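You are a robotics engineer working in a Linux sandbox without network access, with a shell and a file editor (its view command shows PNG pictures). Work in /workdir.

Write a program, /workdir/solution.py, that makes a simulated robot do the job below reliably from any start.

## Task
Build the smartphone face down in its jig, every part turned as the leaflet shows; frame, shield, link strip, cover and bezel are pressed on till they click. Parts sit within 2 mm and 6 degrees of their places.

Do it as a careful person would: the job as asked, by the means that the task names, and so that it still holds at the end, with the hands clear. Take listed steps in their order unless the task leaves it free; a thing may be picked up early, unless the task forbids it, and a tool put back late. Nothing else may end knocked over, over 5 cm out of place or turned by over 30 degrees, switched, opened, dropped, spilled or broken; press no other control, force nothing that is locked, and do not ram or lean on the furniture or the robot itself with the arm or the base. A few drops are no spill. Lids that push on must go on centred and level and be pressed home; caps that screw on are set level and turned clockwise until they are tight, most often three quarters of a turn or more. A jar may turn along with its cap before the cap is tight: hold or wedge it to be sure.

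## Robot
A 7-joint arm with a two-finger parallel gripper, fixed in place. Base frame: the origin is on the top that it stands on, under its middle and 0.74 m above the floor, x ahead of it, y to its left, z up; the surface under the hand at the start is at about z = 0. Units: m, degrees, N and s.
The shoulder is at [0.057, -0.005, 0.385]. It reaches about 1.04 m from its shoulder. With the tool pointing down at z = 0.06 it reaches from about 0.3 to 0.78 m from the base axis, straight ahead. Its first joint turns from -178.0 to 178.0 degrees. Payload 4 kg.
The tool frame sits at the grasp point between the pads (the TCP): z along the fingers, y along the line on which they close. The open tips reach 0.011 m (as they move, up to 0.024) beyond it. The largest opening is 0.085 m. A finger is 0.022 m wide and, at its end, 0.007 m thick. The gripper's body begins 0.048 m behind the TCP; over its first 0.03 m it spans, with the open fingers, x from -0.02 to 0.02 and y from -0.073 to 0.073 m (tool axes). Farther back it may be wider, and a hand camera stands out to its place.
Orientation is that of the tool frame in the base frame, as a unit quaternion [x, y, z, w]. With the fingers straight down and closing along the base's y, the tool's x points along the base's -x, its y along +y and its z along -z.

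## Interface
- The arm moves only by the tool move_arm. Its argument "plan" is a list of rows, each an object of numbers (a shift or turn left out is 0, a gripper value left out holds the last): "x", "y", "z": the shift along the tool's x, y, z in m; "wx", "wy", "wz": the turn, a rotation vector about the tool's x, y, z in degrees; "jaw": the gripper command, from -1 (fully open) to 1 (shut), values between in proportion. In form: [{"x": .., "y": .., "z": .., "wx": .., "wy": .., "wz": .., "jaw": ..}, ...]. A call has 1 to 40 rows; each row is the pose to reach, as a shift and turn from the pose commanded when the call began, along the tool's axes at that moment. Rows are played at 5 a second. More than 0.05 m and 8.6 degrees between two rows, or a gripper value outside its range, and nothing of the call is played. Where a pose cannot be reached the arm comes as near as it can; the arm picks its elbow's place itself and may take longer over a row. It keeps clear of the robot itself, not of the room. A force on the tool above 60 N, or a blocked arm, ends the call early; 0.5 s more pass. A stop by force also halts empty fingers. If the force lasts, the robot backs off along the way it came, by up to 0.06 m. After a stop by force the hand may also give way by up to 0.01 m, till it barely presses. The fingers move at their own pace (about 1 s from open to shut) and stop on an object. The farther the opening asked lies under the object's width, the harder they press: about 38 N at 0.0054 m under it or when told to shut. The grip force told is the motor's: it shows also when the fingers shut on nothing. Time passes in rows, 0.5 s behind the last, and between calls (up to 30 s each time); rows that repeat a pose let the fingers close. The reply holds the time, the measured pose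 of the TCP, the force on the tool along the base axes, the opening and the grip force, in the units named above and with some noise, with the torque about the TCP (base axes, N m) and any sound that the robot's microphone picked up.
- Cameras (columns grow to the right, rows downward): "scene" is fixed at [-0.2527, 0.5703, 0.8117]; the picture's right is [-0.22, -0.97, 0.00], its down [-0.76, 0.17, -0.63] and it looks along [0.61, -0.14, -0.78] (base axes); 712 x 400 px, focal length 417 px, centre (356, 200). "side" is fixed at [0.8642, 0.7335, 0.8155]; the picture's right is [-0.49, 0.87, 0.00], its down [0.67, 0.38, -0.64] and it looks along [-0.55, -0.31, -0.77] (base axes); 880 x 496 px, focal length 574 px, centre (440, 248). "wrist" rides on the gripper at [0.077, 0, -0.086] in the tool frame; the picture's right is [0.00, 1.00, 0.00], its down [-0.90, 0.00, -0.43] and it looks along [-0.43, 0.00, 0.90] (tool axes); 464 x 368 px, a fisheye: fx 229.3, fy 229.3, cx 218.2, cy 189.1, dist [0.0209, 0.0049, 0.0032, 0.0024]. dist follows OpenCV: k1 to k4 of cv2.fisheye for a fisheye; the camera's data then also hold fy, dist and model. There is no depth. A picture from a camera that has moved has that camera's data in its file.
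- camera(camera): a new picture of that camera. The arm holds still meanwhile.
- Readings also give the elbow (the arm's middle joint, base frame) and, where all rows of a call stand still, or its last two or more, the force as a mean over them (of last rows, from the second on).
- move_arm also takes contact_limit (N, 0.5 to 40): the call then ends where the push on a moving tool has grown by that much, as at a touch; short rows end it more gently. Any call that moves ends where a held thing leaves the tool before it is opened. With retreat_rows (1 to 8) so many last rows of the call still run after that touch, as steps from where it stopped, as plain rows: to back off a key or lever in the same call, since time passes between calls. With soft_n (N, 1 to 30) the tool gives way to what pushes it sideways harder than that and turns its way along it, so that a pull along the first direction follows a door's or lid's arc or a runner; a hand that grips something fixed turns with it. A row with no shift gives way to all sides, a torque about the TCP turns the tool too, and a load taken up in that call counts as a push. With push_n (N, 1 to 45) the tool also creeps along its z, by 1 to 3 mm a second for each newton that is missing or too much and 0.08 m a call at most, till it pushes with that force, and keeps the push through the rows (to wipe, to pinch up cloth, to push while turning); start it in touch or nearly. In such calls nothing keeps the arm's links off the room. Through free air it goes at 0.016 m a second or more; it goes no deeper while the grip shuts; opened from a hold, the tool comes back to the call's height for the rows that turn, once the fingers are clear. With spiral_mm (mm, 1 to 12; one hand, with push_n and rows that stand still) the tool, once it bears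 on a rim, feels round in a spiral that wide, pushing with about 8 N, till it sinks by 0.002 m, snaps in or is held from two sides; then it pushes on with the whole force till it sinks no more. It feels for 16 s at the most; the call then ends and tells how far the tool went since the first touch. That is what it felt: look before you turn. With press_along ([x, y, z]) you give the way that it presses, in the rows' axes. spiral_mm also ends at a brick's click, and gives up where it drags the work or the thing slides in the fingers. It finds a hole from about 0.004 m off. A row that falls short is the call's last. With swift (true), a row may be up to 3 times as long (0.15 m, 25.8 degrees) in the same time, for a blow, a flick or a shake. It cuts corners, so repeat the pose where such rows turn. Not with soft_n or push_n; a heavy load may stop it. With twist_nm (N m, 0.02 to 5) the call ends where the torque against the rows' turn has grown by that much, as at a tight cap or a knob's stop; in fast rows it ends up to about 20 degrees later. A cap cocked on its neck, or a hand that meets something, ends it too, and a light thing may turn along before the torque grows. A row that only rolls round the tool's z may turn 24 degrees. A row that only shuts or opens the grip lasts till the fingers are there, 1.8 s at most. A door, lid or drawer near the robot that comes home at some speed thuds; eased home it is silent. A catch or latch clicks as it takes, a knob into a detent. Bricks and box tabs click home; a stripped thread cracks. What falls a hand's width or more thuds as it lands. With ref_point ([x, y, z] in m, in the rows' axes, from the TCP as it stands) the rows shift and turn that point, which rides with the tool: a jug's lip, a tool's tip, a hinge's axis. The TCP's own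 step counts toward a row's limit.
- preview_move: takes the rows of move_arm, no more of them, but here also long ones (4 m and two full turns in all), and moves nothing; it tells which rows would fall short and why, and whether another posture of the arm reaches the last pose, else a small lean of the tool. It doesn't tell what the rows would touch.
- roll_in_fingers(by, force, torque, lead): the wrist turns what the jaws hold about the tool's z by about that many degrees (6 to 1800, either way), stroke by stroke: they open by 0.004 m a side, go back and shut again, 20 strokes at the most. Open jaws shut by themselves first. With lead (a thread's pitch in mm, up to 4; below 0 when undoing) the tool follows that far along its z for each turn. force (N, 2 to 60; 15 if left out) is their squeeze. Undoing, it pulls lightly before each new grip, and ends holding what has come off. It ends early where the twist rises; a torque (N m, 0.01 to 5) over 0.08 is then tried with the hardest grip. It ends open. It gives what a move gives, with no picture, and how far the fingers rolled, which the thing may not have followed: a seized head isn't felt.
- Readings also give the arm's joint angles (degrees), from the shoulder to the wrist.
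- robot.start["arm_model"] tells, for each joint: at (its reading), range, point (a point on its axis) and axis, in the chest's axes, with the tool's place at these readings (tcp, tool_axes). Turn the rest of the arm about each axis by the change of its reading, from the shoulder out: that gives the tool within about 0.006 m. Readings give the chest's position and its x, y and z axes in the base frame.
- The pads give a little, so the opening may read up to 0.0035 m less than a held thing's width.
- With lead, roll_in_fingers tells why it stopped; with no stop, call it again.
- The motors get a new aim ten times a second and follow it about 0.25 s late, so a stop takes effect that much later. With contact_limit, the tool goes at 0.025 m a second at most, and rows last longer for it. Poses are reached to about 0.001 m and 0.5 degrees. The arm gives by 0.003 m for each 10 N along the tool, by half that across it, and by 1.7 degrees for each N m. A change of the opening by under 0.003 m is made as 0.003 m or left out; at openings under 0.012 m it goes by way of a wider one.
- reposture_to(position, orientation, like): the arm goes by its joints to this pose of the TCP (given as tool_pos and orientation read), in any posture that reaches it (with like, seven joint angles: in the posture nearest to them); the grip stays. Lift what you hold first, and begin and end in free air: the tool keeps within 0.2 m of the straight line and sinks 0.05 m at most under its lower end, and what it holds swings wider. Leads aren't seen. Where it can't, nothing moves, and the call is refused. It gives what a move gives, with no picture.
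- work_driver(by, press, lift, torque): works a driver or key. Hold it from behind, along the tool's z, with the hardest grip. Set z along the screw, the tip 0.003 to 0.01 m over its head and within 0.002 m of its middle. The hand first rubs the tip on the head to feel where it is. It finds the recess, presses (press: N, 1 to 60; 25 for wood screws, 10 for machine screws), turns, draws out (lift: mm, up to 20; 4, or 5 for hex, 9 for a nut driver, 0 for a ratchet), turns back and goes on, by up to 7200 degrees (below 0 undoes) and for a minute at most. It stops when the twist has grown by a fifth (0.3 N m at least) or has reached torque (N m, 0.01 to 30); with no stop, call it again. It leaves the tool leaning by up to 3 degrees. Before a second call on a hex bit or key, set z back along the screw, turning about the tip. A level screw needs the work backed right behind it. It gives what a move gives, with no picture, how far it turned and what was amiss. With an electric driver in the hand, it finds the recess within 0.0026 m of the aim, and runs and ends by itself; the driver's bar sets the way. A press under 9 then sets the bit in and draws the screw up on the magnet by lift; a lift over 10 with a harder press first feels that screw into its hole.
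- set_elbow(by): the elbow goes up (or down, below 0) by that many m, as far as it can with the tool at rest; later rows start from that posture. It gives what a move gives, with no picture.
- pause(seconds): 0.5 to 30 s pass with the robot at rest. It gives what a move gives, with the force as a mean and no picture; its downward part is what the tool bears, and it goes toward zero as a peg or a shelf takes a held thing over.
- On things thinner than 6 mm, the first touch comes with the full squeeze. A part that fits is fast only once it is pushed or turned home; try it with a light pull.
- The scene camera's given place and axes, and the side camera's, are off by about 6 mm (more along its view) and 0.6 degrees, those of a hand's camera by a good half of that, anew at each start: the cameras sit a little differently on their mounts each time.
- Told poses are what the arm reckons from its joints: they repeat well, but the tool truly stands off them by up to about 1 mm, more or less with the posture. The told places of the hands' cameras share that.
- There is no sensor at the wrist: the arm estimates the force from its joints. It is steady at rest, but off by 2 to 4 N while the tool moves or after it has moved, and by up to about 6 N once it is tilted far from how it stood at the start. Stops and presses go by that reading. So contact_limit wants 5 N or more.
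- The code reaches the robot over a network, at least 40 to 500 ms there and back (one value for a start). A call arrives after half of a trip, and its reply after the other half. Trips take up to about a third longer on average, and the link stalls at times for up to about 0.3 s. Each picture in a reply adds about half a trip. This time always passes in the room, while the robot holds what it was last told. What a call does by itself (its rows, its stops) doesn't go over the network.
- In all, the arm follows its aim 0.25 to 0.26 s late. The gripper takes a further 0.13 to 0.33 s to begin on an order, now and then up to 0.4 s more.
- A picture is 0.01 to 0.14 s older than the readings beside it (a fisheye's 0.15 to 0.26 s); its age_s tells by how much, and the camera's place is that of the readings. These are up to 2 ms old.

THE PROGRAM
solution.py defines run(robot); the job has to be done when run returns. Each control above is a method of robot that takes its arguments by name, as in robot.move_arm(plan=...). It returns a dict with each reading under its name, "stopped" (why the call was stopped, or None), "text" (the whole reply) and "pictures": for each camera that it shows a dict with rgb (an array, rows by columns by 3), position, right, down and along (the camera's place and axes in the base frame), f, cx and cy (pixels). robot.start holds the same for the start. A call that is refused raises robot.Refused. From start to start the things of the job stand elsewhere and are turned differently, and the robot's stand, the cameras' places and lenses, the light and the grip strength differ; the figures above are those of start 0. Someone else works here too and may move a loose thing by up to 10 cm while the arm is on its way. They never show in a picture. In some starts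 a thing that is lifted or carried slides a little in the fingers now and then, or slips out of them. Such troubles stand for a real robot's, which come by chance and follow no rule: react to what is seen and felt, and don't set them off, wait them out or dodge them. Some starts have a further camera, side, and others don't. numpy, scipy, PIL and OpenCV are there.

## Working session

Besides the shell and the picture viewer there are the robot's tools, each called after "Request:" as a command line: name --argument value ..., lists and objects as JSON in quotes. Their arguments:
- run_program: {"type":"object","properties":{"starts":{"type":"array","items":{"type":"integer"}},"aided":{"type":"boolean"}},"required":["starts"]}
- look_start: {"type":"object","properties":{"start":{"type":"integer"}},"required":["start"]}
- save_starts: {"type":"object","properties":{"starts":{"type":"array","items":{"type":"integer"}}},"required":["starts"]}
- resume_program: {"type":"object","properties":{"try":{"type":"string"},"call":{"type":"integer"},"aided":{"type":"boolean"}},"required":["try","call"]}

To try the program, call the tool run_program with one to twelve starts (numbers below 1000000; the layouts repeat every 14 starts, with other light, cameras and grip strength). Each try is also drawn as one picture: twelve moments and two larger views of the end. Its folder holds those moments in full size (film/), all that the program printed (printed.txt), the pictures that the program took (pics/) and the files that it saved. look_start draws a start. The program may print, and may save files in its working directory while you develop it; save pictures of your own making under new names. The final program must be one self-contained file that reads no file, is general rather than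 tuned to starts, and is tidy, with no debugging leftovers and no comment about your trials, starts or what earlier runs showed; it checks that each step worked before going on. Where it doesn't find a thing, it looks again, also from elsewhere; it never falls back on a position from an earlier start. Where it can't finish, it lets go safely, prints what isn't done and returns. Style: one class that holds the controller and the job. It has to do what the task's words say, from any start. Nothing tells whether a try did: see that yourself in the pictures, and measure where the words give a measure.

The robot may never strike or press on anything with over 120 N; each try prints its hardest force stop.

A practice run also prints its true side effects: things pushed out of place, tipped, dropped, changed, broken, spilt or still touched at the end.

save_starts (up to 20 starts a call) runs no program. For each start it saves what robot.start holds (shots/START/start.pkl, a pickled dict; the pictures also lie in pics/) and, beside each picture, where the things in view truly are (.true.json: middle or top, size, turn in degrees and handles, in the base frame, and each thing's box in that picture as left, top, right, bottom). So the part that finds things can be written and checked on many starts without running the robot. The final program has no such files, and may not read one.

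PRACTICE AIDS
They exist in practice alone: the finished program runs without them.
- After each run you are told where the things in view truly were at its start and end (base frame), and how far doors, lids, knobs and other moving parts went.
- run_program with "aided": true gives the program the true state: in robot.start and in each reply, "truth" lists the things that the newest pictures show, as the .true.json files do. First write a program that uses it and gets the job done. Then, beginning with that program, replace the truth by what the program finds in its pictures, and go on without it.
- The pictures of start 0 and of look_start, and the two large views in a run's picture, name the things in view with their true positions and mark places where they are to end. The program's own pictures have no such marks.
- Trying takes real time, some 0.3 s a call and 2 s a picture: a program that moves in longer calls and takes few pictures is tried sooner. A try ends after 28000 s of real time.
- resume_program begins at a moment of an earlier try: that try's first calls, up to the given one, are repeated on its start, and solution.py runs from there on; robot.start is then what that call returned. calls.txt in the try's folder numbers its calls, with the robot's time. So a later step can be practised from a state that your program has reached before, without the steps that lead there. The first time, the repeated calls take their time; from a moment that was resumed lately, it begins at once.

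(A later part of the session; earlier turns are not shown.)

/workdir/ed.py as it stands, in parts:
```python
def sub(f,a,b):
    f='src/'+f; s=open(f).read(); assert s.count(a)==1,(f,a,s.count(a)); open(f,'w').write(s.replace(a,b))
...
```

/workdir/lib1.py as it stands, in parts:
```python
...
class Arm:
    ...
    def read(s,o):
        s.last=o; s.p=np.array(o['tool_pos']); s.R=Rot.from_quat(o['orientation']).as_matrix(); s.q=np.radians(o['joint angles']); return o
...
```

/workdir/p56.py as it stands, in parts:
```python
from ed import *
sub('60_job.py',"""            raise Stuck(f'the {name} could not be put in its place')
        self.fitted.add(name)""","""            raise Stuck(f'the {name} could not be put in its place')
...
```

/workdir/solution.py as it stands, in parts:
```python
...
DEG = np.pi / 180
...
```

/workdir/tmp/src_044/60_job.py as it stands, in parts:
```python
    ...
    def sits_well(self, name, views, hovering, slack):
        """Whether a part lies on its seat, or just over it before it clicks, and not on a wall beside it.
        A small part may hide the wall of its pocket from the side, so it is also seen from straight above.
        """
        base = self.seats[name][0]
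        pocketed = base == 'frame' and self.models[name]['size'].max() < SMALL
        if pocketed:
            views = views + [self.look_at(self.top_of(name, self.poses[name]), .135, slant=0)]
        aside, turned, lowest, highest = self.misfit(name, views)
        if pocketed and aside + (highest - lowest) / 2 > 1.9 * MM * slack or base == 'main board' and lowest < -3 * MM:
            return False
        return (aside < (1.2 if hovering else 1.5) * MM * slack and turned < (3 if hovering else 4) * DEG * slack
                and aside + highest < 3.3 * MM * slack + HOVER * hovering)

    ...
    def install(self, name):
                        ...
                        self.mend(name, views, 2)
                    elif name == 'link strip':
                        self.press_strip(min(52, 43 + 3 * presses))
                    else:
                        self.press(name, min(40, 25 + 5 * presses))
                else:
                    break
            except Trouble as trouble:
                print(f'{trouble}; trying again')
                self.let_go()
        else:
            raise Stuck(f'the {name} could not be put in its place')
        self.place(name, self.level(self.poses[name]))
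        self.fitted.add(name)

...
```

```bash
cd /workdir; for f in e_x1.py e_x2.py e_x3.py e_x4.py e_x5.py; do echo "## $f"; cat $f | cut -c1-220; done | head -150; ls -d runs/02[4-9]* runs/03[0-2]* | tr '\n' ' '
```

```text
## e_x1.py
class Got(Exception): pass
def run(robot):
    b=Dev.make(robot,STATE); N='link strip'
    n0=b.snaps
    def at(T,z,w=0,turn=np.pi/2):
        t=b.level(T)@b.pose(turn=(0,0,turn))@FACE_DOWN; t[2,3]=z*MM+b.tip_reach(w); return t
    def probe(tag,T,z,step=1.5*MM,w=0,turn=np.pi/2,**k):
        b.open_to(w)
        b.glide(at(T,38,w,turn),step=.008,rest=2)
        b.glide(at(T,z,w,turn),step=step,rest=3,**k)
        b.log('pressed',tag,round((b.tool[2,3]-b.tip_reach(w))*1e3,2),b.force,b.snaps-n0); tr(b,'strip')
        b.glide(at(T,40,w,turn),step=3*MM,rest=1)
        if b.snaps>n0: raise Got()
    def look():
        v=b.picture(); b.poses[N],s=b.fit(N,b.poses[N],[v],(3,3,.3,1,1,5),(6,4,3,2,2)); return b.poses[N]
    def regrip(target):
        b.open_to(.018); b.glide(at(b.poses[N],45,.01),step=.008); T=look()
        b.glide(at(T,34,.01),step=.008); b.glide(at(T,30.4,.01),step=MM,rest=3); b.settle(at(T,30.4,.01))
        b.open_to(.0075); b.glide(at(T,33,.01),step=MM); b.glide(at(target,33,.01),step=.004,rest=2); b.settle(at(target,33,.01))
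        b.glide(b.shifted(b.aim,(0,0,-.003)),step=MM,rest=2); b.open_to(.014); b.glide(b.shifted(b.aim,(0,0,.012)),step=.003)
        b.poses[N]=target@b.pose((0,0,.0016)); tr(b,'strip')
    try:
        b.check(N); seat=b.seat_of(N)
        b.travel(at(seat,40))
        regrip(seat)
        probe('tap',seat,20,step=.02)
        probe('end+',seat@b.pose((0,.034,0)),15)
        probe('end-',seat@b.pose((0,-.034,0)),15)
        for x,y in ((0,2.5),(0,5),(0,-3),(2.5,0),(-2.5,0)):
            T=seat@b.pose((x*MM,y*MM,0)); regrip(T); probe(f'{x},{y}',T,19)
        # battery out
        park=seat@b.pose((.042,0,0)); b.open_to(.018); b.glide(at(b.poses[N],45,.01),step=.008); T=look()
        b.glide(at(T,34,.01),step=.008); b.glide(at(T,30.4,.01),step=MM,rest=3); b.settle(at(T,30.4,.01)); b.open_to(.0075)
        b.glide(at(T,45,.01),step=.003); b.glide(at(park,45,.01),step=.008); b.glide(at(park,13.6,.01),step=.003,rest=2); b.open_to(.016); b.glide(at(park,50,.01),step=.008)
        tr(b,'strip','battery')
        B=b.poses['battery']; b.open_to(.058); b.glide(at(B,45,.052,0),step=.008); b.glide(at(B,33,.052,0),step=.008); b.glide(at(B,26,.052,0),step=MM,rest=3,contact_limit=6)
        b.open_to(.0495); b.log('battery',b.width,b.reply['gripper_force'],fmt(b.tool)); b.glide(at(B,50,.052,0),step=.003); tr(b,'battery')
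        P=B@b.pose((0,-.115,0)); b.glide(at(P,50,.052,0),step=.015); b.glide(at(P,4,.052,0),step=.004,contact_limit=6); b.open_to(.06); b.glide(at(P,50,.052,0),step=.008); tr(b,'battery')
        b.open_to(.016); b.glide(at(park,50,.01),step=.015); b.glide(at(park,18,.01),step=.008); b.glide(at(park,11,.01),step=MM,contact_limit=6); b.open_to(.0075); b.log('strip',b.width,b.reply['gripper_force'])
        b.glide(at(park,45,.01),step=.003); b.glide(at(seat,45,.01),step=.008); b.glide(at(seat,32,.01),step=.002,rest=2); b.open_to(.014); b.glide(at(seat,45,.01),step=.003); tr(b,'strip')
        for z in (30,27,23,17): probe('nobat',seat,z)
    except Got: b.log('GOT'); tr(b,'strip')
    except Exception: traceback.print_exc()
## e_x2.py
K={(13.7, 25.1, -24.1, 107.7, 13.1, 49.9, 135.6): ['charging board', 'main board'], (22.2, 33.2, 50.6, 86.0, -26.2, 73.2, -148.5): ['charging board', 'main board', 'shield'], (67.8, 35.9, -5.5, 82.9, 3.7, 61.4, 106.0): [

KEY={'link strip':'strip','frame':'frame','shield':'shield'}
def run(robot):
    b=Dev.make(robot,STATE)
    parts=min(K.items(),key=lambda kv:np.abs(np.array(kv[0])-robot.start['joint angles']).sum())[1]
    b.log('PARTS',parts)
    def press(name,place=(0,0),force=30):
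        b.open_to(0); n0=b.snaps
        pose=b.poses[name]
        top=b.models[name]['shape'][b.top_plate(b.models[name],np.array([place]))[0],5]
        point=b.apply(pose,np.r_[place,top])+(0,0,b.tip_reach(0))
        tools=[b.pose(point,(0,0,b.yaw_of(pose)+turn))@FACE_DOWN for turn in np.arange(4)*np.pi/2]
        tool=min((t for t in tools if b.reaches(t)),key=lambda t:np.linalg.norm(b.gap(b.tool,t)[1]))
        b.travel(tool); b.glide(b.shifted(tool,(0,0,.003)),step=.008,rest=2); tr(b,KEY[name])
        for dz in (0,1,2,3,4.5,6,8,10,12,14,16,18,20,22):
            side=np.clip(.8*(tool[:3,3]-b.tool[:3,3])[:2],-MM,MM)
            b.glide(b.pose(np.r_[b.aim[:2,3]+side,tool[2,3]-dz*MM],b.turn_of(tool)),step=MM,rest=3)
            b.log('pressed',name,dz,np.round((b.tool[:3,3]-tool[:3,3])*1e3,1),round((b.tool[2,3]-b.tip_reach(0))*1e3,1),b.force.round(1),b.snaps-n0); tr(b,KEY[name])
            if b.snaps>n0 or b.force[2]>48: break
        b.glide(b.shifted(tool,(0,0,.003)),step=2*MM); tr(b,KEY[name])
        b.glide(b.lifted(b.aim),step=.008)
    b.press=press
    try:
        b.quiet=1; b.prepare(); b.quiet=0
        for n in ['display','frame']+parts+['link strip']:
            b.log('=====',n); b.install(n); b.command('pause',seconds=.5); b.checkpoint(n)
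    except Exception: traceback.print_exc()
## e_x3.py
KEY={'link strip':'strip','frame':'frame','shield':'shield','bezel':'bezel'}
def run(robot):
    b=Dev.make(robot,STATE)
    mode,parts=variant(robot)
    b.log('PARTS',mode,parts)
    def presser(name,place=(0,0)):
        b.open_to(0)
        pose=b.poses[name]
        top=b.models[name]['shape'][b.top_plate(b.models[name],np.array([place]))[0],5]
        point=b.apply(pose,np.r_[place,top])+(0,0,b.tip_reach(0))
        tools=[b.pose(point,(0,0,b.yaw_of(pose)+turn))@FACE_DOWN for turn in np.arange(4)*np.pi/2]
        tool=min((t for t in tools if b.reaches(t)),key=lambda t:np.linalg.norm(b.gap(b.tool,t)[1]))
        b.travel(tool); b.glide(b.shifted(tool,(0,0,.003)),step=.008,rest=2); tr(b,KEY[name])
        return tool
    def press(name,place=(0,0),force=30):
        n0=b.snaps; tool=presser(name,place)
        for dz in (0,1,2,3,4,5,6,7,8,10,12,14,16,18,20,22):
            side=np.clip(.8*(tool[:3,3]-b.tool[:3,3])[:2],-MM,MM)
            b.glide(b.pose(np.r_[b.aim[:2,3]+side,tool[2,3]-dz*MM],b.turn_of(tool)),step=MM,rest=3)
            b.log('pressed',name,dz,np.round((b.tool[:3,3]-tool[:3,3])*1e3,1),round((b.tool[2,3]-b.tip_reach(0))*1e3,1),b.force[2].round(1),b.snaps-n0); tr(b,KEY[name])
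            if b.snaps>n0 or b.force[2]>40: break
        b.glide(b.shifted(tool,(0,0,.003)),step=2*MM); tr(b,KEY[name])
        b.glide(b.lifted(b.aim),step=.008)
    def take_strip(lift=-3.3*MM):
        name='link strip'; views=b.locate(name); seat=b.seat_of(name)
        holds=[b.shifted(b.hold_pose(.01,t,0,0,0),(0,0,lift)) for t in (np.pi/2,-np.pi/2)]
        hold=min((h for h in holds if b.reaches(b.poses[name]@h) and b.reaches(seat@h)),key=lambda h:abs(b.spin_of(b.poses[name]@h))+abs(b.spin_of(seat@h)))
        plan=dict(hold=hold,width=.01,bite=.003,drop=0)
        b.take(name,plan,views); return plan
    try:
        b.quiet=1; b.prepare(); b.quiet=0
        name='link strip'
        if mode=='show':
            take_strip(); b.open_to(0)
            pic=robot.start['pictures']['scene']; c=np.array(pic['position']); al=np.array(pic['along']); ri=np.array(pic['right']); dn=np.array(pic['down'])
            b.glide(b.shifted(b.aim,(0,0,.3)))
            for d,tilt,ax in ((.13,0,0),(.09,0,0),(.09,35,0),(.09,70,0),(.09,35,1),(.09,60,1)):
                for sg in (1,-1):
                    R=np.c_[sg*ri,-sg*dn,-al]; T=np.eye(4); T[:3,:3]=R; T[:3,3]=c+al*d
                    T=T@b.pose(turn=np.eye(3)[ax]*tilt*DEG)@b.pose((0,0,-.023))
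                    try:
                        b.command('reposture_to',position=T[:3,3].tolist(),orientation=Rotation.from_matrix(T[:3,:3]).as_quat().tolist()); b.aim=b.tool
                        b.command('pause',seconds=.5); v=b.fixed_views()[0]; b.log('shown',d,tilt,ax,v['id']); break
                    except OutOfReach: pass
            return
        if mode=='bezel':
            b.poses['cover']=b.inspect('cover',b.poses['cover'])[1]
            b.press=press; b.track_phone=lambda v:None; b.install('bezel'); return
        for n in ['display','frame']+parts:
            b.log('=====',n); b.install(n); b.command('pause',seconds=.5); b.checkpoint(n)
        b.log('=====',name); tr(b,'board','battery','frame')
        plan=take_strip(-3.3*MM if 'battery' not in parts else -1.2*MM)
        if 'battery' in parts: plan['drop']=.0017
        if mode=='scan':
            b.open_to(0); b.travel(b.seat_of(name)@np.linalg.inv(b.grip)); v=b.picture(); b.track_held(v); b.track_phone([v]); b.checkpoint('held')
            for dx,dy,dw in sorted(itertools.product((-2,-1,0,1,2),(-2,-1,0,1,2),(0,)),key=lambda p:np.hypot(*p[:2]))+[(0,0,2),(0,0,-2)]:
                tool=b.seat_of(name)@b.pose((dx*MM,dy*MM,0),(0,0,dw*DEG))@np.linalg.inv(b.grip)
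                b.glide(b.shifted(tool,(0,0,.0035)),step=.006,rest=3); b.settle(b.shifted(tool,(0,0,.0035)),.3*MM,2)
                b.glide(b.shifted(b.aim,(0,0,-.0065)),step=MM,rest=3); a=fmt(np.linalg.inv(b.seat_of(name))@b.poses[name]),b.force[2].round(1)
                b.glide(b.shifted(b.aim,(0,0,-.006)),step=2*MM,rest=3)
                b.log('pressed',dx,dy,dw,*a,np.round((np.linalg.inv(b.seat_of(name))@b.poses[name])[:3,3]*1e3,1),b.force[2].round(1),b.snaps); tr(b,'strip')
                b.glide(b.shifted(b.aim,(0,0,.0125)),step=3*MM)
                if b.snaps>1: break
            return
        b.set_in(name,plan); b.check(name); b.command('pause',seconds=.5); b.checkpoint(name)
        if mode=='press': press(name)
        if mode=='tap':
            tool=presser(name)
            for up,down in ((4,6),(10,6),(20,6),(30,6),(45,4),(20,14),(30,19)):
                b.glide(b.shifted(tool,(0,0,up*MM)),step=.008,rest=2)
                b.follow([b.shifted(tool,(0,0,-down*MM))]*4); b.log('pressed',up,down,round((b.tool[2,3]-b.tip_reach(0))*1e3,1),b.force[2].round(1),b.snaps); tr(b,'strip')
                b.glide(b.shifted(tool,(0,0,.003)),step=.004,rest=2); tr(b,'strip')
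                if b.snaps>1: break
    except Exception: traceback.print_exc()
## e_x4.py
def two(b,ax,ay,az,bx,by,force,roll,close=0):
runs/025_start34 runs/025_start37 runs/025_start48 runs/025_start51 runs/025_start62 runs/025_start65 runs/025_start76 runs/025_start90 runs/026_start9 runs/027_start9 runs/028_start9 ls: cannot access 'runs/03[0-2]*': No such file or directory
```

```bash
cd /workdir; cat e_x4.py e_x5.py | cut -c1-240; for d in runs/026_start9 runs/027_start9 runs/028_start9; do echo "## $d"; ls $d | grep -v '^v' | tr '\n' ' '; grep -v refused $d/log.txt | grep -v TRUE | cut -c1-140 | awk 'NR%3==0' | head -24; done; ls runs | head -60 | tr '\n' ' '
```

```text
def two(b,ax,ay,az,bx,by,force,roll,close=0):
    F=b.poses['frame']
    A=b.apply(F,np.array([ax,ay,0])*MM); B=b.apply(F,np.array([bx,by,0])*MM); A[2]=B[2]=az*MM
    d=B-A; w=np.linalg.norm(d)-.007; b.open_to(w); u=d/np.linalg.norm(d)
    yaw=np.arctan2(d[1],d[0])+np.pi/2
    tools=[b.pose((A+B)/2+(0,0,b.tip_reach(w)),(0,0,yaw+t))@FACE_DOWN for t in (0,np.pi)]
    tool=min((t for t in tools if b.reaches(t)),key=lambda t:np.linalg.norm(b.gap(b.tool,t)[1]))
    axis=np.cross(u,(0,0,1))
    def at(roll,dz): return b.pose(A+(0,0,dz*MM),axis*roll*DEG)@b.pose(-A)@tool
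    b.travel(at(roll,0)); b.glide(at(roll,3),step=.008,rest=2); b.picture(); n0=b.snaps
    side=np.zeros(3); m0=np.array(b.reply['moment'])
    for dz in range(0,30,2):
        b.glide(b.shifted(at(roll,-dz),side),step=1.5*MM,rest=3)
        r=np.dot(b.turn_of(b.tool@np.linalg.inv(tool)),axis)/DEG
        err=at(r,0)[:3,3]-b.tool[:3,3]; side=side+np.clip(.8*err*(1,1,0),-MM,MM)
        b.log('pressed',dz,'roll',round(r,1),np.round(-err@F[:3,:3]*1e3,1),b.width,(b.force@F[:3,:3]).round(0),'M',round(float((b.reply['moment']-m0)@axis),2),b.snaps-n0); tr(b,'strip','main board')
        if b.force[2]>force or b.snaps>n0 or err[2]>.007: break
    b.picture()
    b.glide(b.shifted(b.aim,(0,0,(dz+4)*MM)),step=3*MM); tr(b,'strip','main board')
    b.glide(b.lifted(b.aim),step=.008)
    return b.snaps>n0
def run(robot):
    b=Dev.make(robot,STATE)
    try:
        name='link strip'
        for args in ((-10,34.5,33,-3,-3,50,0),(-10,34.5,33,-3,-8,50,2)):
            b.log('TWO',args)
            if two(b,*args): break
        b.check(name)
    except Exception: traceback.print_exc()
def two(b,ax,ay,bx,by,force,roll,close=0):
    F=b.poses['main board']
    A=b.apply(F,np.array([ax,ay,7.5])*MM); B=b.apply(F,np.array([bx,by,7.5])*MM)
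    d=B-A; w=np.linalg.norm(d)-.007; b.open_to(w); u=d/np.linalg.norm(d)
    yaw=np.arctan2(d[1],d[0])+np.pi/2
    tools=[b.pose((A+B)/2+(0,0,b.tip_reach(w)),(0,0,yaw+t))@FACE_DOWN for t in (0,np.pi)]
    tool=min((t for t in tools if b.reaches(t)),key=lambda t:np.linalg.norm(b.gap(b.tool,t)[1]))
    axis=np.cross(u,(0,0,1))
    def at(roll,dz): return b.pose(A+(0,0,dz*MM),axis*roll*DEG)@b.pose(-A)@tool
    b.travel(at(roll,0)); b.glide(at(roll,3),step=.008,rest=2); b.picture(); n0=b.snaps
    side=np.zeros(3); m0=np.array(b.reply['moment'])
    for dz in range(0,34,2):
        b.glide(b.shifted(at(roll,-dz),side),step=1.5*MM,rest=3)
        r=np.dot(b.turn_of(b.tool@np.linalg.inv(tool)),axis)/DEG
        err=at(r,0)[:3,3]-b.tool[:3,3]; side=side+np.clip(.5*err*(1,1,0),-MM,MM)
        b.log('pressed',dz,'roll',round(r,1),np.round(-err@F[:3,:3]*1e3,1),round(b.width*1e3,1),b.reply['gripper_force'],(b.force@F[:3,:3]).round(0),'M',round(float((b.reply['moment']-m0)@axis),2),b.snaps-n0); tr(b,'strip','main board')
        if b.force[2]>force or b.snaps>n0 or err[2]>.009 or b.reply['stopped']: break
    b.picture()
    b.glide(b.shifted(b.aim,(0,0,(dz+4)*MM)),step=3*MM); tr(b,'strip','main board')
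    b.glide(b.lifted(b.aim),step=.008)
    return b.snaps>n0
def run(robot):
    b=Dev.make(robot,STATE)
    mode,args=variant(robot)
    b.log('PARTS',mode,args)
    try:
        b.quiet=1; b.prepare(); b.quiet=0
        STEPS['loudspeaker']=('jig',(0,0,20)); STEPS['main board']=('jig',(0,29,20))
        b.install('loudspeaker' if mode=='stand' else 'main board')
        if mode=='stand': b.locate('main board'); b.poses['main board'][2,3]=b.table+.011; b.done.append('main board')
        def track(views):
            pose,share=b.fit('main board',b.poses['main board'],views,(1.5,1.5,.05,.1,.1,1.5),(4,3,2,2),b.bodies('main board'))
            if share>.4: b.poses['main board']=pose
        b.track_phone=track
        b.poses['main board']=b.level(b.poses['main board']); b.poses['main board'][2,3]=b.table+(.011 if mode=='stand' else .02)
        parts=['shield']
        for n in parts:
            b.log('=====',n); b.install(n)
        name='link strip'; b.log('=====',name)
        views=b.locate(name); plan=b.plan_grip(name,b.seat_of(name))
        b.log('PLAN', name, fmt(b.poses[name]), {k: np.round(v, 4) for k, v in plan.items() if k != 'hold'})
        b.take(name,plan,views); b.set_in(name,plan); b.check(name); b.command('pause',seconds=.5); b.checkpoint(name)
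        for a in args:
            b.log('TWO',a)
            if two(b,*a): break
        b.check(name)
    except Exception: traceback.print_exc()
## runs/026_start9
calls.txt film film.png log.txt pics printed.txt solution.py trace.txt [409 t572.9]   fit main board [406, 409] (0.5, 0.5, 0.2, 0.1, 0.1, 0.5) [399.35, -80.09, 26.28] [135.1, 0.3, 3.4] 0.86 
[413 t580.1] middle press [-1.15  0.01  5.02]
[426 t594.9] pressed 2 [ 0.3 -0.3 -0.1] 0.042 4.2 0
[432 t600.0] pressed 6 [ 0.6 -0.1 -1. ] 0.0423 10.8 0
[438 t605.5] pressed 12 [ 0.4 -0.5 -1.8] 0.0441 21.9 0
[444 t611.0] pressed 18 [ 0.4 -0.1 -2.4] 0.0456 36.1 0
[450 t616.5] pressed 24 [ 0.4 -0.4 -3.1] 0.0471 47.8 0
[461 t627.8]   fit main board [458, 461] (0.5, 0.5, 0.2, 0.1, 0.1, 0.5) [399.74, -80.25, 26.18] [135.4, 0.2, 3.5] 0.75 
## runs/027_start9
calls.txt film film.png log.txt pics printed.txt solution.py trace.txt [409 t577.5] pressed 6 3 roll 5.6 [ 0.5 -0.  -0.3] 0.0429 6.4 0
[415 t583.0] pressed 6 12 roll 4.8 [-1.1 -2.6 -3.4] 0.0456 18.8 0
[421 t589.0] pressed 6 21 roll 6.5 [  6.9   5.8 -11.4] 0.0504 23.0 0
[427 t594.6] pressed 4 27 roll 4.3 [  3.7   2.4 -21.4] 0.0576 12.2 0
[433 t598.9] pressed 1 27 roll 1.6 [  2.7   1.8 -19.7] 0.0573 11.7 0
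[437 t602.2] pressed -1 27 roll -0.2 [  2.3   0.8 -16.8] 0.0543 10.8 0
[452 t621.0] pressed 10 3 roll 9.6 [-1.6 -1.7  0.1] 0.0447 9.0 0
[458 t626.5] pressed 10 12 roll 10.2 [ 2.2  2.8 -7.1] 0.0483 11.1 0
[464 t632.0] pressed 10 21 roll 11.4 [ 3.3  3.  -9.1] 0.0504 28.6 0
[470 t637.6] pressed 8 27 roll 10.6 [  6.2   5.2 -10.6] 0.0519 37.2 0
[476 t642.0] pressed 5 27 roll 7.7 [  5.8   5.  -10.1] 0.054 37.8 0
[482 t647.5]   ! move_arm stopped in row 8: the held thing left the tool; the commanded pose is now the measured one ['stopped in row 8: the
[491 t660.0]   fit main board [488, 491] (0.5, 0.5, 0.2, 0.1, 0.1, 0.5) [399.34, -80.6, 26.27] [134.9, 0.2, 3.4] 0.67 
## runs/028_start9
calls.txt film film.png log.txt pics printed.txt solution.py trace.txt [409 t579.1] pressed 2 roll -0.1 [-0.1 -0.2 -0.3] 0.0309 [1. 1. 2.] M -0.1 0
[415 t584.0] pressed 8 roll -0.2 [-0.8 -0.3 -1.1] 0.0315 [ 1.  2. 14.] M -0.18 0
[421 t588.9] pressed 14 roll -0.0 [-0.4  0.  -1.6] 0.0327 [ 1.  3. 26.] M -0.17 0
[427 t593.8] pressed 20 roll -0.2 [-0.5  0.3 -2.2] 0.0339 [ 2.  6. 41.] M -0.25 0
[431 t596.6] pressed 24 roll -0.5 [-0.2 -1.2 -0.3] 0.0339 [-0.  1.  4.] M 0.15 0
[446 t611.9]   fit jig [443, 446] (3, 3, 0.4, 0.1, 0.1, 1) [421.0, -59.71, 0.4] [135.1, 0.1, 0.0] 0.81 
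[446 t611.9]   fit link strip [443, 446] (2, 2, 2, 5, 5, 5) [429.83, -49.34, 30.41] [136.7, 0.4, 0.8] 0.93 
002_start13 003_start0 005_start0 006_start0 007_start0 008_start0 008_start10 008_start11 008_start13 008_start2 008_start5 008_start7 008_start9 009_start0 010_start0 011_start0 012_start7 013_start12 013_start26 014_start11 014_start12 014_start6 015_start11 015_start12 015_start6 015_start9 016_start6 017_start6 018_start6 019_start6 020_start6 021_start6 022_start12 022_start20 022_start23 022_start26 022_start6 022_start9 023_start20 023_start23 023_start6 023_start9 025_start34 025_start37 025_start48 025_start51 025_start62 025_start65 025_start76 025_start90 026_start9 027_start9 028_start9 033_start0 033_start12 033_start5 033_start6 033_start8 033_start9 034_start0 
```

View /workdir/runs/044_start157/film.png

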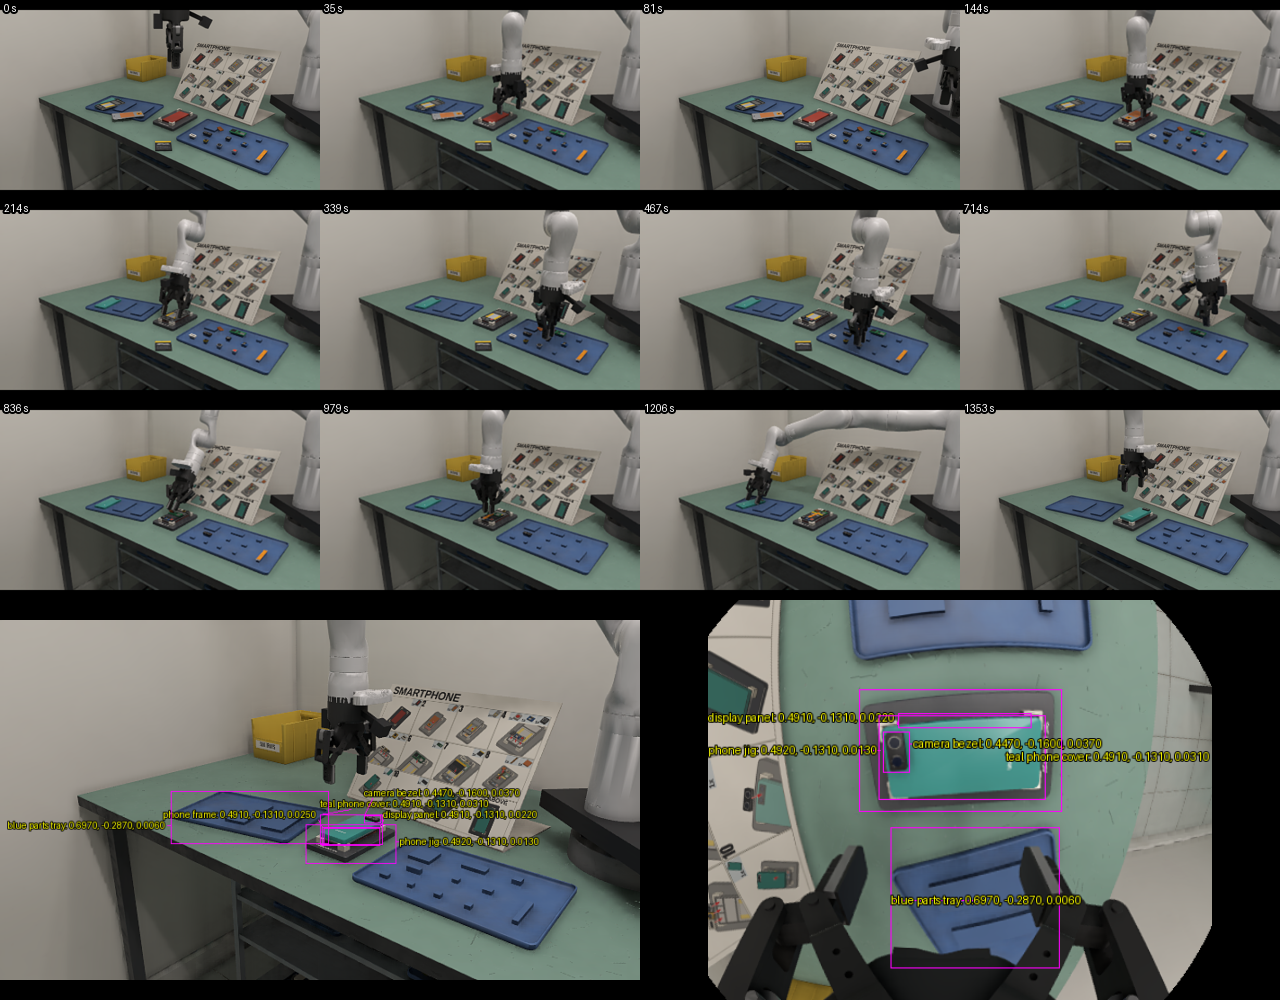

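```bash
cd /workdir; grep -v refused runs/044_start153/log.txt | sed -n '/===== shield/,/===== link/p' | grep -v -E "hollow|   grip|at grip" | cut -c1-150; echo; grep -v refused runs/044_start150/log.txt | sed -n '/===== cover/,/===== bezel/p' | grep -v -E "CHECK" | cut -c1-150
```

```text
[540 t843.6] ===== shield cpu 55
[548 t854.4] RATING main board 0.64 [439.95, 310.13, 30.61] [-180.0, 0.0, -0.0] 
[548 t854.4] BOARD [ 1.2 -0.8  0.1] [ 0.  -0.   0.1]
[556 t872.4] RATING shield 0.86 [122.34, 283.5, 9.18] [-53.3, 5.0, -27.4] 
[562 t872.4] carry shield 1.5 hardness 0 shove None
[562 t872.4] PLAN shield [122.48, 283.68, 9.86] [126.7, -5.0, 27.4] hold [0.0, 1.6, 24.26] [90.0, -10.0, 0.0] cost 1.4680 width 0.0185 bite 0.0020
[569 t889.5] last look [-0.95, -1.73, -0.0] [-0.6, 0.0, 0.0] 0.852385058857223
[574 t898.4] closed [0.38, 0.36, -0.72] [-0.1, -0.0, 0.0] 0.0144 0.5 [-0.61  0.89  0.87]
[575 t899.8] TROUBLE the fingers missed the shield
[583 t910.8] RATING main board 0.79 [439.94, 309.71, 30.97] [179.9, 0.0, -0.0] 
[583 t910.8] BOARD [ 0.9 -1.2 -0. ] [ 0.  -0.  -0.1]
[591 t926.1] RATING shield 0.77 [119.89, 284.47, 9.86] [135.5, 16.1, 17.8] 
[599 t926.1] carry shield 3.1 hardness 0 shove None
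[599 t926.1] PLAN shield [119.86, 284.11, 8.88] [135.5, 16.1, 17.7] hold [0.0, 0.8, 26.18] [90.0, 20.0, 0.0] cost 3.0811 width 0.0185 bite 0.0009
[607 t943.8] last look [0.29, -0.64, 0.0] [0.2, -0.0, 0.0] 0.9868440674202326
[610 t949.5] closed [-0.11, 0.03, -0.23] [-0.1, 0.1, -0.1] 0.0188 16.0 [-0.62 -0.44  0.53]
[621 t971.9] above rim 0.9 drop 0.0 [0.34, 0.38, 2.61] [-0.1, -0.0, -0.1]
[626 t980.5] down [-0.08, -0.01, 0.61] [0.1, 0.0, -0.1] [ 0.63 -0.31  0.11]
[636 t995.5] RATING main board 0.65 [440.21, 309.95, 30.68] [-179.8, -0.0, -0.0] 
[636 t995.5] BOARD [ 1.3 -1.3  0.1] [ 0.  -0.   0.3]
[642 t1003.7] RATING shield 1.02 [456.34, 312.11, 36.22] [1.6, -0.0, -0.0] 
[642 t1003.7] MISFIT shield [-0.39, -2.56, 1.4] [1.0, -1.0, 2.6] rise 2.0
[642 t1003.7] MEND shield 0
[642 t1003.7] PLAN shield [456.28, 312.09, 36.3] [-178.9, -1.0, 2.6] hold [-1.69, 0.0, 23.29] [180.0, 0.0, 0.0] cost 0.7847 width 0.0195 bite 0.0014
[646 t1011.6] last look [-0.1, -0.19, 0.0] [-0.5, 0.0, 0.0] 0.9989277785244506
[649 t1017.0] closed [-0.25, 0.21, -0.49] [0.1, 0.1, 0.0] 0.0192 15.3 [ 0.26 -1.52  1.69]
[658 t1028.0] above rim 0.9 drop 0.0 [0.25, 0.35, 2.52] [0.1, -0.1, 0.2]
[663 t1036.2] down [0.1, -0.27, 2.41] [-0.2, -0.0, 0.2] [-0.16  1.39  2.44]
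[673 t1048.3] RATING main board 0.65 [440.69, 313.89, 30.58] [177.0, 0.0, -0.0] 
[673 t1048.3] BOARD [ 0.3 -5.7  0.1] [ 0.  0. -3.]
[681 t1058.9] RATING main board 0.65 [440.78, 314.18, 30.51] [177.0, 0.0, -0.0] 
[681 t1058.9] MISFIT main board [0.23, -5.7, 0.03] [-3.0, 0.7, 0.0] rise 0.36
[681 t1058.9] MEND main board 0
[681 t1058.9] PLAN main board [440.83, 314.19, 30.47] [177.0, 0.7, 0.0] hold [0.0, 2.62, 20.1] [90.0, 0.0, 0.0] cost 1.0359 width 0.0523 bite 0.0016
[685 t1069.2] last look [0.17, 0.48, 0.0] [-0.1, -0.0, -0.0] 0.7459411262408583
[688 t1074.8] closed [-0.01, 0.27, -0.03] [0.2, 0.0, 0.1] 0.0524 15.2 [-0.94 -0.16 -0.44]
[697 t1085.6] above rim 7.0 drop 0.0 [-0.38, 0.28, 8.82] [0.2, -0.0, -0.1]
[701 t1094.6] down [-0.01, 0.21, -0.29] [0.2, 0.1, 0.0] [-0.36 -0.36  0.78]
[711 t1106.9] RATING main board 0.49 [440.96, 308.2, 30.76] [-179.9, -0.0, 0.0] 
[711 t1106.9] MISFIT main board [0.03, 0.47, -0.37] [-0.1, -0.4, 3.9] rise 0.69
[717 t1116.8] RATING shield 0.92 [456.3, 303.93, 35.91] [1.1, 0.0, 0.0] 
[717 t1116.8] MISFIT shield [0.06, 4.31, 0.55] [1.3, -0.4, -2.3] rise 1.01
[717 t1116.8] MEND shield 1
[717 t1116.8] PLAN shield [456.3, 303.73, 35.64] [-179.0, -0.4, -2.3] hold [0.0, 1.6, 24.26] [90.0, -10.0, 0.0] cost 1.2353 width 0.0185 bite 0.0020
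[721 t1123.3] last look [-0.09, -0.49, 0.0] [0.9, 0.0, -0.0] 0.9951822863466057
[724 t1128.9] closed [-0.0, 0.48, -0.38] [-0.1, 0.2, 0.2] 0.0184 16.2 [-0.53 -0.21  0.19]
[733 t1139.7] above rim 0.9 drop 0.0 [-0.13, 0.45, 2.84] [-0.3, -0.1, -0.1]
[738 t1148.3] down [-0.33, -0.35, 0.94] [-0.3, -0.1, -0.1] [ 0.62 -0.19  0.15]
[748 t1161.0] RATING main board 0.53 [438.81, 308.65, 30.43] [-179.5, -0.0, -0.0] 
[748 t1161.0] BOARD [ 2.  -0.4 -0.1] [ 0.  -0.   0.4]
[754 t1168.5] RATING shield 0.9 [454.75, 308.74, 35.96] [-0.1, 0.0, 0.0] 
[754 t1168.5] MISFIT shield [-0.23, -0.01, 0.5] [-0.9, -1.7, 0.2] rise 0.8
[758 t1183.7]   ! move_arm None ['heard: snap']
[758 t1183.7] pressed shield [3.02, 2.93, 2.76] [0.3, 0.2, -0.5] [-3.9 -2.2 28.7]
[761 t1189.3] ===== link strip cpu 75

[740 t1031.9] ===== cover cpu 78
[754 t1047.0] RATING loudspeaker 0.64 [543.6, -33.72, 26.78] [135.1, -1.4, -7.1] 
[757 t1050.3] MISFIT loudspeaker [0.67, -3.66, 0.71] [0.2, -1.5, -7.2] rise 1.84
[757 t1050.3] MEND loudspeaker 0
[758 t1053.2] SLIDE loudspeaker [-3.1 -4.5 -0. ] 0 [543.18, -34.45, 56.01] [-135.1, 0.0, 0.0]
[761 t1058.9]   ! move_arm stopped in row 12: the force on the tool changed by as much as was asked; the commanded pose now lies on the row's line, as
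[762 t1060.8] slid [-0.17, -1.2, 0.9] [-0.0, 0.0, 0.1] [ 0.   0.7 -0.4]
[772 t1073.8] RATING loudspeaker 0.54 [541.24, -36.73, 25.88] [134.5, -0.0, 0.0] 
[775 t1077.1] MISFIT loudspeaker [0.57, 0.45, -0.37] [0.2, -0.7, 6.6] rise 0.58
[783 t1088.9] RATING cover 0.91 [787.98, -245.26, 3.2] [143.2, 0.0, 0.0] 
[783 t1088.9] carry cover 4.2 hardness 0 shove None
[783 t1088.9] PLAN cover [787.84, -245.17, 4.05] [143.4, -0.0, -0.0] hold [1.01, 7.94, 23.56] [91.1, 20.0, 3.2] cost 4.2342 width 0.0600 bite 0.0031
[787 t1094.4] last look [0.01, -0.48, -0.0] [-0.2, 0.0, -0.0] 0.8386399187844759
[789 t1098.1] at grip [-0.25, -0.18, -0.3] [-0.1, 0.1, -0.1]
[790 t1099.4] closed [-0.2, -0.03, -0.49] [-0.1, 0.1, -0.1] 0.06 10.2 [-0.73 -0.43 -2.45]
[795 t1109.2]    grip [0.11, 0.15, -0.17] [-0.1, -0.1, 1.4] 0.78 1
[798 t1112.3]    grip [-0.06, 0.21, -0.24] [-0.1, -0.0, 0.4] 0.79 1
[799 t1113.9] above rim 7.4 drop 0.0 [0.06, 0.02, 9.41] [0.1, -0.0, 0.1]
[801 t1118.7] down [-0.47, -0.33, 1.6] [0.1, 0.1, 0.1] [ 1.14 -0.95  1.46]
[811 t1133.2] RATING cover 0.87 [492.13, -60.22, 26.23] [135.0, 0.0, -0.0] 
[811 t1133.2] MISFIT cover [-0.51, -1.28, 1.1] [0.0, 0.0, 0.4] rise 1.54
[811 t1133.2] MEND cover 0
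[812 t1135.9] SLIDE cover [-2.4 -1.  -0. ] 0 [492.16, -59.89, 58.87] [-45.2, 0.0, 0.0]
[815 t1142.8]   ! move_arm stopped in row 17: the force on the tool changed by as much as was asked; the commanded pose now lies on the row's line, as
[816 t1144.5] slid [-0.73, 1.63, -1.8] [-0.1, -0.1, -0.0] [2.4 0.6 3.4]
[826 t1156.9] RATING cover 0.81 [492.08, -60.51, 26.04] [135.0, 0.0, -0.0] 
[826 t1156.9] MISFIT cover [-0.72, -0.78, 0.6] [0.3, -0.3, -0.1] rise 0.89
[830 t1170.1]   ! move_arm stopped in row 33: the force on the tool changed by as much as was asked; the commanded pose now lies on the row's line, as
[830 t1170.1] pressed cover [-0.45, 0.9, 0.36] [0.0, -0.0, -0.0] [-0.7  0.4  3. ]
[839 t1180.2] RATING cover 0.85 [491.97, -60.35, 24.89] [135.0, 0.0, 0.0] 
[839 t1180.2] MISFIT cover [-0.73, -1.01, -0.71] [-0.0, 0.3, 0.6] rise 0.14
[839 t1180.2] ===== bezel cpu 85
```

```bash
cd /workdir; cat runs/03[3-9]_*/printed.txt runs/04*/printed.txt | grep -E "slipped|missed|no longer|shifted|no room|not done" | sed 's/; trying again//' | sort | uniq -c | sort -rn | cut -c1-150; ls -d runs/03[3-9]_* runs/04* | wc -l; grep -l "strip slipped" runs/0[34]*/printed.txt; grep -l "main board slipped" runs/0[34]*/printed.txt
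```

```text
     27 the display slipped out of the fingers
     25 the fingers missed the silver camera
     13 the fingers missed the battery
     11 the battery slipped out of the fingers
     10 the fingers find no room at the cover
      8 the fingers missed the shield
      6 the shield is no longer where it was
      6 the frame slipped out of the fingers
      6 the fingers missed the link strip
      5 the fingers missed the display
      4 the fingers missed the gold camera
      3 the main board slipped out of the fingers
      3 the fingers missed the charging board
      3 the fingers find no room at the earpiece
      3 the charging board slipped out of the fingers
      2 the shield slipped out of the fingers
      2 the motor slipped out of the fingers
      2 the cover slipped out of the fingers
      2 the cover could not be put in its place; not done: cover, bezel
      2 the charging board has shifted in the fingers
      1 the silver camera slipped out of the fingers
      1 the silver camera is no longer where it was
      1 the silver camera could not be put in its place; not done: silver camera, cover, bezel
      1 the motor could not be put in its place; not done: motor, charging board, loudspeaker, silver camera, gold camera, earpiece, battery, main boa
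      1 the link strip is nowhere to be seen; not done: link strip, cover, bezel
      1 the fingers missed the main board
      1 the fingers missed the frame
      1 the earpiece slipped out of the fingers
      1 the display is nowhere to be seen; not done: display, frame, motor, charging board, loudspeaker, silver camera, gold camera, earpiece, battery
      1 the charging board is nowhere to be seen; not done: charging board, cover, bezel
      1 the bezel is no longer where it was
      1 the battery has shifted in the fingers
79
runs/035_start17/printed.txt
runs/042_start135/printed.txt
runs/042_start137/printed.txt
```

```bash
cd /workdir; cat > p57.py <<'E'
from ed import *
sub('60_job.py',"turned < (3 if hovering else 4) * DEG * slack","turned < (2.2 if hovering else 3.5) * DEG * slack")
E
python3 p57.py; python3 mk.py; awk 'length>128 {print FILENAME": "FNR": "length}' src/*.py | tr '\n' ';'; echo; python3 - <<'E'
import ast,re
s=open('/workdir/solution.py').read(); t=ast.parse(s)
names=[n.name for n in ast.walk(t) if isinstance(n,ast.FunctionDef)]+[x.id for n in t.body if isinstance(n,ast.Assign) for x in n.targets]
print('unused',[n for n in names if len(re.findall(r'\b'+n+r'\b',s))<2])
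for f in ast.walk(t):
    if isinstance(f,ast.FunctionDef):
        st={n.id for n in ast.walk(f) if isinstance(n,ast.Name) and isinstance(n.ctx,ast.Store)}|{a.arg for a in f.args.args}
        ld={n.id for n in ast.walk(f) if isinstance(n,ast.Name) and isinstance(n.ctx,ast.Load)}
        u=st-ld-{'_'}
        if u: print(f.name,u)
print(len(s.splitlines()), 'fmt' in s)
E
grep -v refused runs/044_start150/log.txt | sed -n '/===== link/,/===== cover/p' | grep -v -E "   grip" | cut -c1-150
```

```text
src/20_vision.py: 48: 139;src/20_vision.py: 186: 135;src/20_vision.py: 282: 130;src/20_vision.py: 295: 129;src/40_find.py: 28: 131;src/40_find.py: 109: 129;src/40_find.py: 277: 136;src/40_find.py: 291: 138;src/40_find.py: 337: 133;src/40_find.py: 356: 138;src/40_find.py: 390: 138;src/40_find.py: 435: 129;src/50_plan.py: 17: 135;src/50_plan.py: 32: 130;src/50_plan.py: 68: 132;src/50_plan.py: 150: 129;src/50_plan.py: 155: 130;src/50_plan.py: 161: 134;src/50_plan.py: 174: 131;src/50_plan.py: 182: 135;src/50_plan.py: 186: 188;src/60_job.py: 21: 152;src/60_job.py: 78: 131;src/60_job.py: 97: 140;src/60_job.py: 100: 140;src/60_job.py: 102: 130;src/60_job.py: 159: 143;src/60_job.py: 223: 145;src/60_job.py: 256: 135;
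unused ['__init__']
1769 False
[625 t873.3] ===== link strip cpu 68
[633 t881.1] RATING main board 0.61 [494.99, -57.44, 30.4] [134.5, -0.0, -0.0] 
[633 t881.1] BOARD [ 0.  -2.2  0. ] [ 0.  -0.  -0.4]
[641 t891.3] RATING link strip 1.05 [282.81, 234.37, 11.26] [133.9, -0.0, -0.0] 
[643 t891.3] carry link strip 0.2 hardness 0 shove None
[643 t891.3] PLAN link strip [282.79, 234.36, 11.07] [133.9, 0.0, -0.0] hold [0.0, 0.0, 21.6] [90.0, 0.0, 0.0] cost 0.2058 width 0.0100 bite 0.0019
[648 t898.2] last look [0.37, -0.38, 0.0] [-0.1, 0.0, -0.0] 0.981685392734454
[651 t903.4] at grip [-0.21, 0.06, 0.06] [-0.0, -0.1, 0.0]
[652 t904.9] closed [-0.21, 0.06, 0.06] [-0.0, -0.1, 0.0] 0.0099 10.2 [-0.14 -0.67 -0.64]
[661 t917.1] above rim 2.7 drop 0.0 [-0.36, 0.2, 4.4] [0.3, 0.2, 0.2]
[666 t925.2] down [-0.53, 0.11, 1.0] [0.3, 0.1, 0.2] [ 1.1  -0.42 -2.29]
[676 t936.3] RATING main board 0.62 [495.11, -57.22, 30.27] [133.4, -0.0, -0.0] 
[676 t936.3] BOARD [ 0.2 -2.2 -0. ] [ 0.  -0.  -1.5]
[682 t943.2] RATING link strip 0.61 [525.01, -27.43, 36.95] [134.7, 8.4, -0.3] 
[682 t943.2] MISFIT link strip [0.99, 0.27, 1.72] [2.9, 10.4, 0.4] rise 3.02
[698 t973.9]   ! move_arm None ['heard: snap']
[698 t973.9] pressed strip 24 [-0.9  0.5  4.3] [ 0.68 -0.85 36.41] 1
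[701 t979.4] ===== main board cpu 73
[709 t992.4] RATING main board 0.67 [493.85, -56.16, 30.33] [133.5, -0.0, -0.0] 
[709 t992.4] carry main board 3.3 hardness 0 shove None
[709 t992.4] PLAN main board [493.83, -56.17, 30.28] [133.5, -0.0, -0.0] hold [0.0, 0.0, 20.46] [90.0, 0.0, 0.0] cost 3.3186 width 0.0523 bite 0.0012
[713 t998.9] last look [-0.1, 0.79, -0.0] [-2.0, 0.0, 0.0] 0.5839481359649972
[715 t1002.5] at grip [-0.02, 0.13, 0.04] [-0.0, 0.0, 0.1]
[716 t1003.8] closed [0.05, 0.2, -0.16] [-0.0, 0.1, -0.0] 0.0528 9.4 [ 0.57 -0.98 -0.7 ]
[725 t1013.6] above rim 2.5 drop 2.4 [-0.53, -0.44, 4.24] [0.1, 0.2, -0.0]
[730 t1021.2] down [-0.4, -0.6, 2.63] [-0.4, -0.4, 0.1] [-0.05  0.83  0.54]
[740 t1031.9] RATING main board 0.68 [471.13, -80.21, 25.94] [135.3, -0.0, 0.0] 
[740 t1031.9] MISFIT main board [0.24, -0.24, -0.45] [0.2, -1.4, 3.9] rise 1.08
[740 t1031.9] ===== cover cpu 78
```

```bash
cd /workdir; awk 'length>124 && $0 !~ /self\.log\(/ {print FILENAME":"FNR":"$0}' src/*.py | sed 's/^src\///; s/\.py//' 
```

```text
20_vision:48:            halves = abs(self.apply(frame, np.array([(plate[2], plate[3] or plate[2], plate[5] - plate[4]) for plate in solids]))) * MM / 2
20_vision:186:            return np.maximum(match * np.clip((135 - light) / 55, 0, 1), self.likeness(rgb, 'grey') * np.clip((light - 85) / 30, 0, 1))
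20_vision:282:        grid = np.stack(np.meshgrid(*[np.linspace(-.5, .5, 31) * extent * side for side in model['size'][:2]]), -1).reshape(-1, 2)
20_vision:295:                matches[colour] += list(self.likeness(rgb[seen & (colours == colour)], colour, 1.3 if colour == 'dark' else 1.1))
20_vision:337:                    total = total + weight * np.log(np.maximum(cv2.matchTemplate(maps[colour], kernel, cv2.TM_CCORR), 0) + .05)
40_find:28:        for distance, side, share in ((.25, 0, 1), (.14, 15, 1), (.14, -15, .33), (.25, 0, -.33), (.14, 15, -.33), (.14, -15, -1)):
40_find:44:        self.poses['jig'] = max((self.level(jig) @ self.pose(turn=(0, 0, turn)) for turn in (0, np.pi)), key=lambda end: sum(
40_find:109:            stocked = sum(self.colour_score(name, self.stand_of(name), self.overview_of(self.stand_of(name))) for name in STANDS)
40_find:114:        """Corrects a tray's pose, which may be off by about slack mm, if at least a share of its edges agree. Tells if so."""
40_find:116:                               (14, 12, 9, 6, 4, 3, 2) if slack > 5 else (6, 4, 3, 2), self.occluders(name, self.poses[name]))
40_find:210:        """Whether a part could be at a pose, from 0 to 1: not inside other things, which may look like it, nor in the air."""
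40_find:269:        """Where something about as large as a part shows on a tray or the table, and nothing else is noted: (rating, pose)."""
40_find:277:            count, labels = cv2.connectedComponents(cv2.morphologyEx(np.uint8(~bare & ~known), cv2.MORPH_OPEN, np.ones((3, 3))) | ~seen)
40_find:281:                    yield .4 - .15 * mismatch, self.rested(name, self.pose(points[blob].mean(0) - (0, 0, size[2] / 2)), view)
40_find:291:        found = [(rating + .3 * any(np.linalg.norm((pose - other)[:2, 3]) < .012 for _, other in strays), pose) for rating, pose in found]
40_find:337:                        stowed = self.upright(name) and name in STANDS and np.linalg.norm((pose - self.stand_of(name))[:3, 3]) < .004
40_find:356:        return self.fit(name, self.shifted(pose, (0, 0, -gap)), views, (2, 2, .02, .05, .05, 2), (3, 2, 2), self.occluders(name, pose))[0]
40_find:406:            self.place('small tray', self.shifted(self.poses['small tray'], (pose - self.stand_of(name))[:3, 3] * (1, 1, 0)))
40_find:423:            pose, share = self.fit(name, self.poses[name], views, (slack, slack, .4 if name == 'jig' else .2, .1, .1, slack),
40_find:435:            for _, pose in self.candidates(name, view, self.poses['jig'][:3, 3], .13, self.top_of(name, self.poses[name])[2], 2):
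50_plan:17:        pose = pose @ self.pose(turn=(0, pitch, 0)) @ self.pose((.011 * np.clip(pitch / .35, -1, 1), 0, BLUNT - self.tip_reach(width)))
50_plan:32:                holds = [self.hold_pose(across, quarter * np.pi / 2, share * span, pitch * DEG, lean * DEG) for lean in (roll, 0)]
50_plan:68:            joints = list(itertools.takewhile(lambda found: found is not None, (next(self.postures(tool), None) for tool in tools)))
50_plan:150:        """The ways to move a part on from a pose without lifting it: (effort, the pose that it is likely to end in, the action).
50_plan:155:        for share, bearing, turn in itertools.product((.1, .25, .5), range(0, 360, 60), (0, -25, 25) if length < SMALL else (0,)):
50_plan:161:            path = self.push_poses(name, self.yaw_of(pose), self.apply(pose, np.array([side * width / 2, .4 * end * length, 0])), way)
50_plan:174:        """The first of up to four shoves after which a part is easiest to pick up: (its awkwardness then, the action); or None."""
50_plan:182:                                              if other == name and abs(self.apply(earlier - goal, self.corners_of(name))).max() < .004)
50_plan:186:                if len(series) < (2 if self.models[name]['size'].max() < SMALL else 5) and all(abs(self.apply(option[2] - kept[2], self.corners_of(name))).max() > .008 for kept in series):
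60_job:78:        self.follow([self.shifted(centre, (radius * np.cos(angle), radius * np.sin(angle), 0)) for angle in angles] + [centre] * 2)
60_job:100:            self.glide(self.shifted(self.aim, (0, 0, tool[2, 3] + floor - .8 * MM - self.aim[2, 3])), step=.7 * MM, rest=3, contact_limit=6)
60_job:102:            if radius is None or rim < floor + .8 * MM or self.tool[2, 3] < tool[2, 3] + floor + min(1.3 * MM, (rim - floor) / 2):
60_job:159:            options.append((3 * abs(pitch) + 500 * crowding + 60 * max(0, stretch - .7) + .1 * abs(self.spin_of(tool) - self.joints[6]), tool))
60_job:223:        tools = [self.pose(ends.mean(0), (0, 0, np.arctan2(way[1], way[0]))) @ self.hold_pose(opening, turn) for turn in (-np.pi / 2, np.pi / 2)]
```

```bash
cd /workdir; cp -r src tmp/src_pre58; grep -n "\[:2, 3\])" src/*.py | grep "norm" | sed 's/^src\///; s/\.py//' | cut -c1-190; grep -n "< SMALL" src/*.py | cut -c1-170
```

```text
30_arm:45:        if np.linalg.norm(tool[:2, 3]) > .42:
40_find:205:                and (self.rests_on(other, name) or np.linalg.norm((self.poses[other] - pose)[:2, 3]) < reach)]
40_find:253:            if len(rated) < 6 and all(np.linalg.norm(pose[:2, 3] - other[:2, 3]) > .008 for _, other in rated):
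40_find:291:        found = [(rating + .3 * any(np.linalg.norm((pose - other)[:2, 3]) < .012 for _, other in strays), pose) for rating, pose in found]
40_find:293:            if rating > .05 and all(np.linalg.norm((pose - other)[:2, 3]) > .02 for other in places):
40_find:336:                        known = model is noted and not self.upright(name) and np.linalg.norm((pose - guess)[:2, 3]) < .005
40_find:359:        return np.linalg.norm((pose - self.seat_of(name))[:2, 3])
40_find:388:                if found[0] > .15 and np.linalg.norm((found[1] - guess)[:2, 3]) > .015:
40_find:403:            if np.linalg.norm((self.poses[tray] - pose)[:2, 3]) < .17 and not self.track_tray(tray, views, 3, .4):
50_plan:85:                      key=lambda spot: np.linalg.norm((spot - self.poses[name])[:2, 3]))
50_plan:103:            if onward and (upright or np.linalg.norm((spot - self.poses[name])[:2, 3]) > .02):
50_plan:117:            spots.append((spot, 2 * np.linalg.norm((spot - self.poses[name])[:2, 3])))
src/20_vision.py:45:        for turn in TUMBLES if upright['size'].max() < SMALL else ():
src/40_find.py:263:            favour = 2 * (self.models[name]['size'].max() < SMALL)
src/50_plan.py:39:        flank, least = self.models[name]['flank'], 1.1 if self.models[name]['size'].max() < SMALL else 1.6
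src/50_plan.py:155:        for share, bearing, turn in itertools.product((.1, .25, .5), range(0, 360, 60), (0, -25, 25) if length < SMALL else (0,)):
src/50_plan.py:186:                if len(series) < (2 if self.models[name]['size'].max() < SMALL else 5) and all(abs(self.apply(option[2] - kept[2], self.corners_of(name
src/60_job.py:290:        pocketed = base == 'frame' and self.models[name]['size'].max() < SMALL
```

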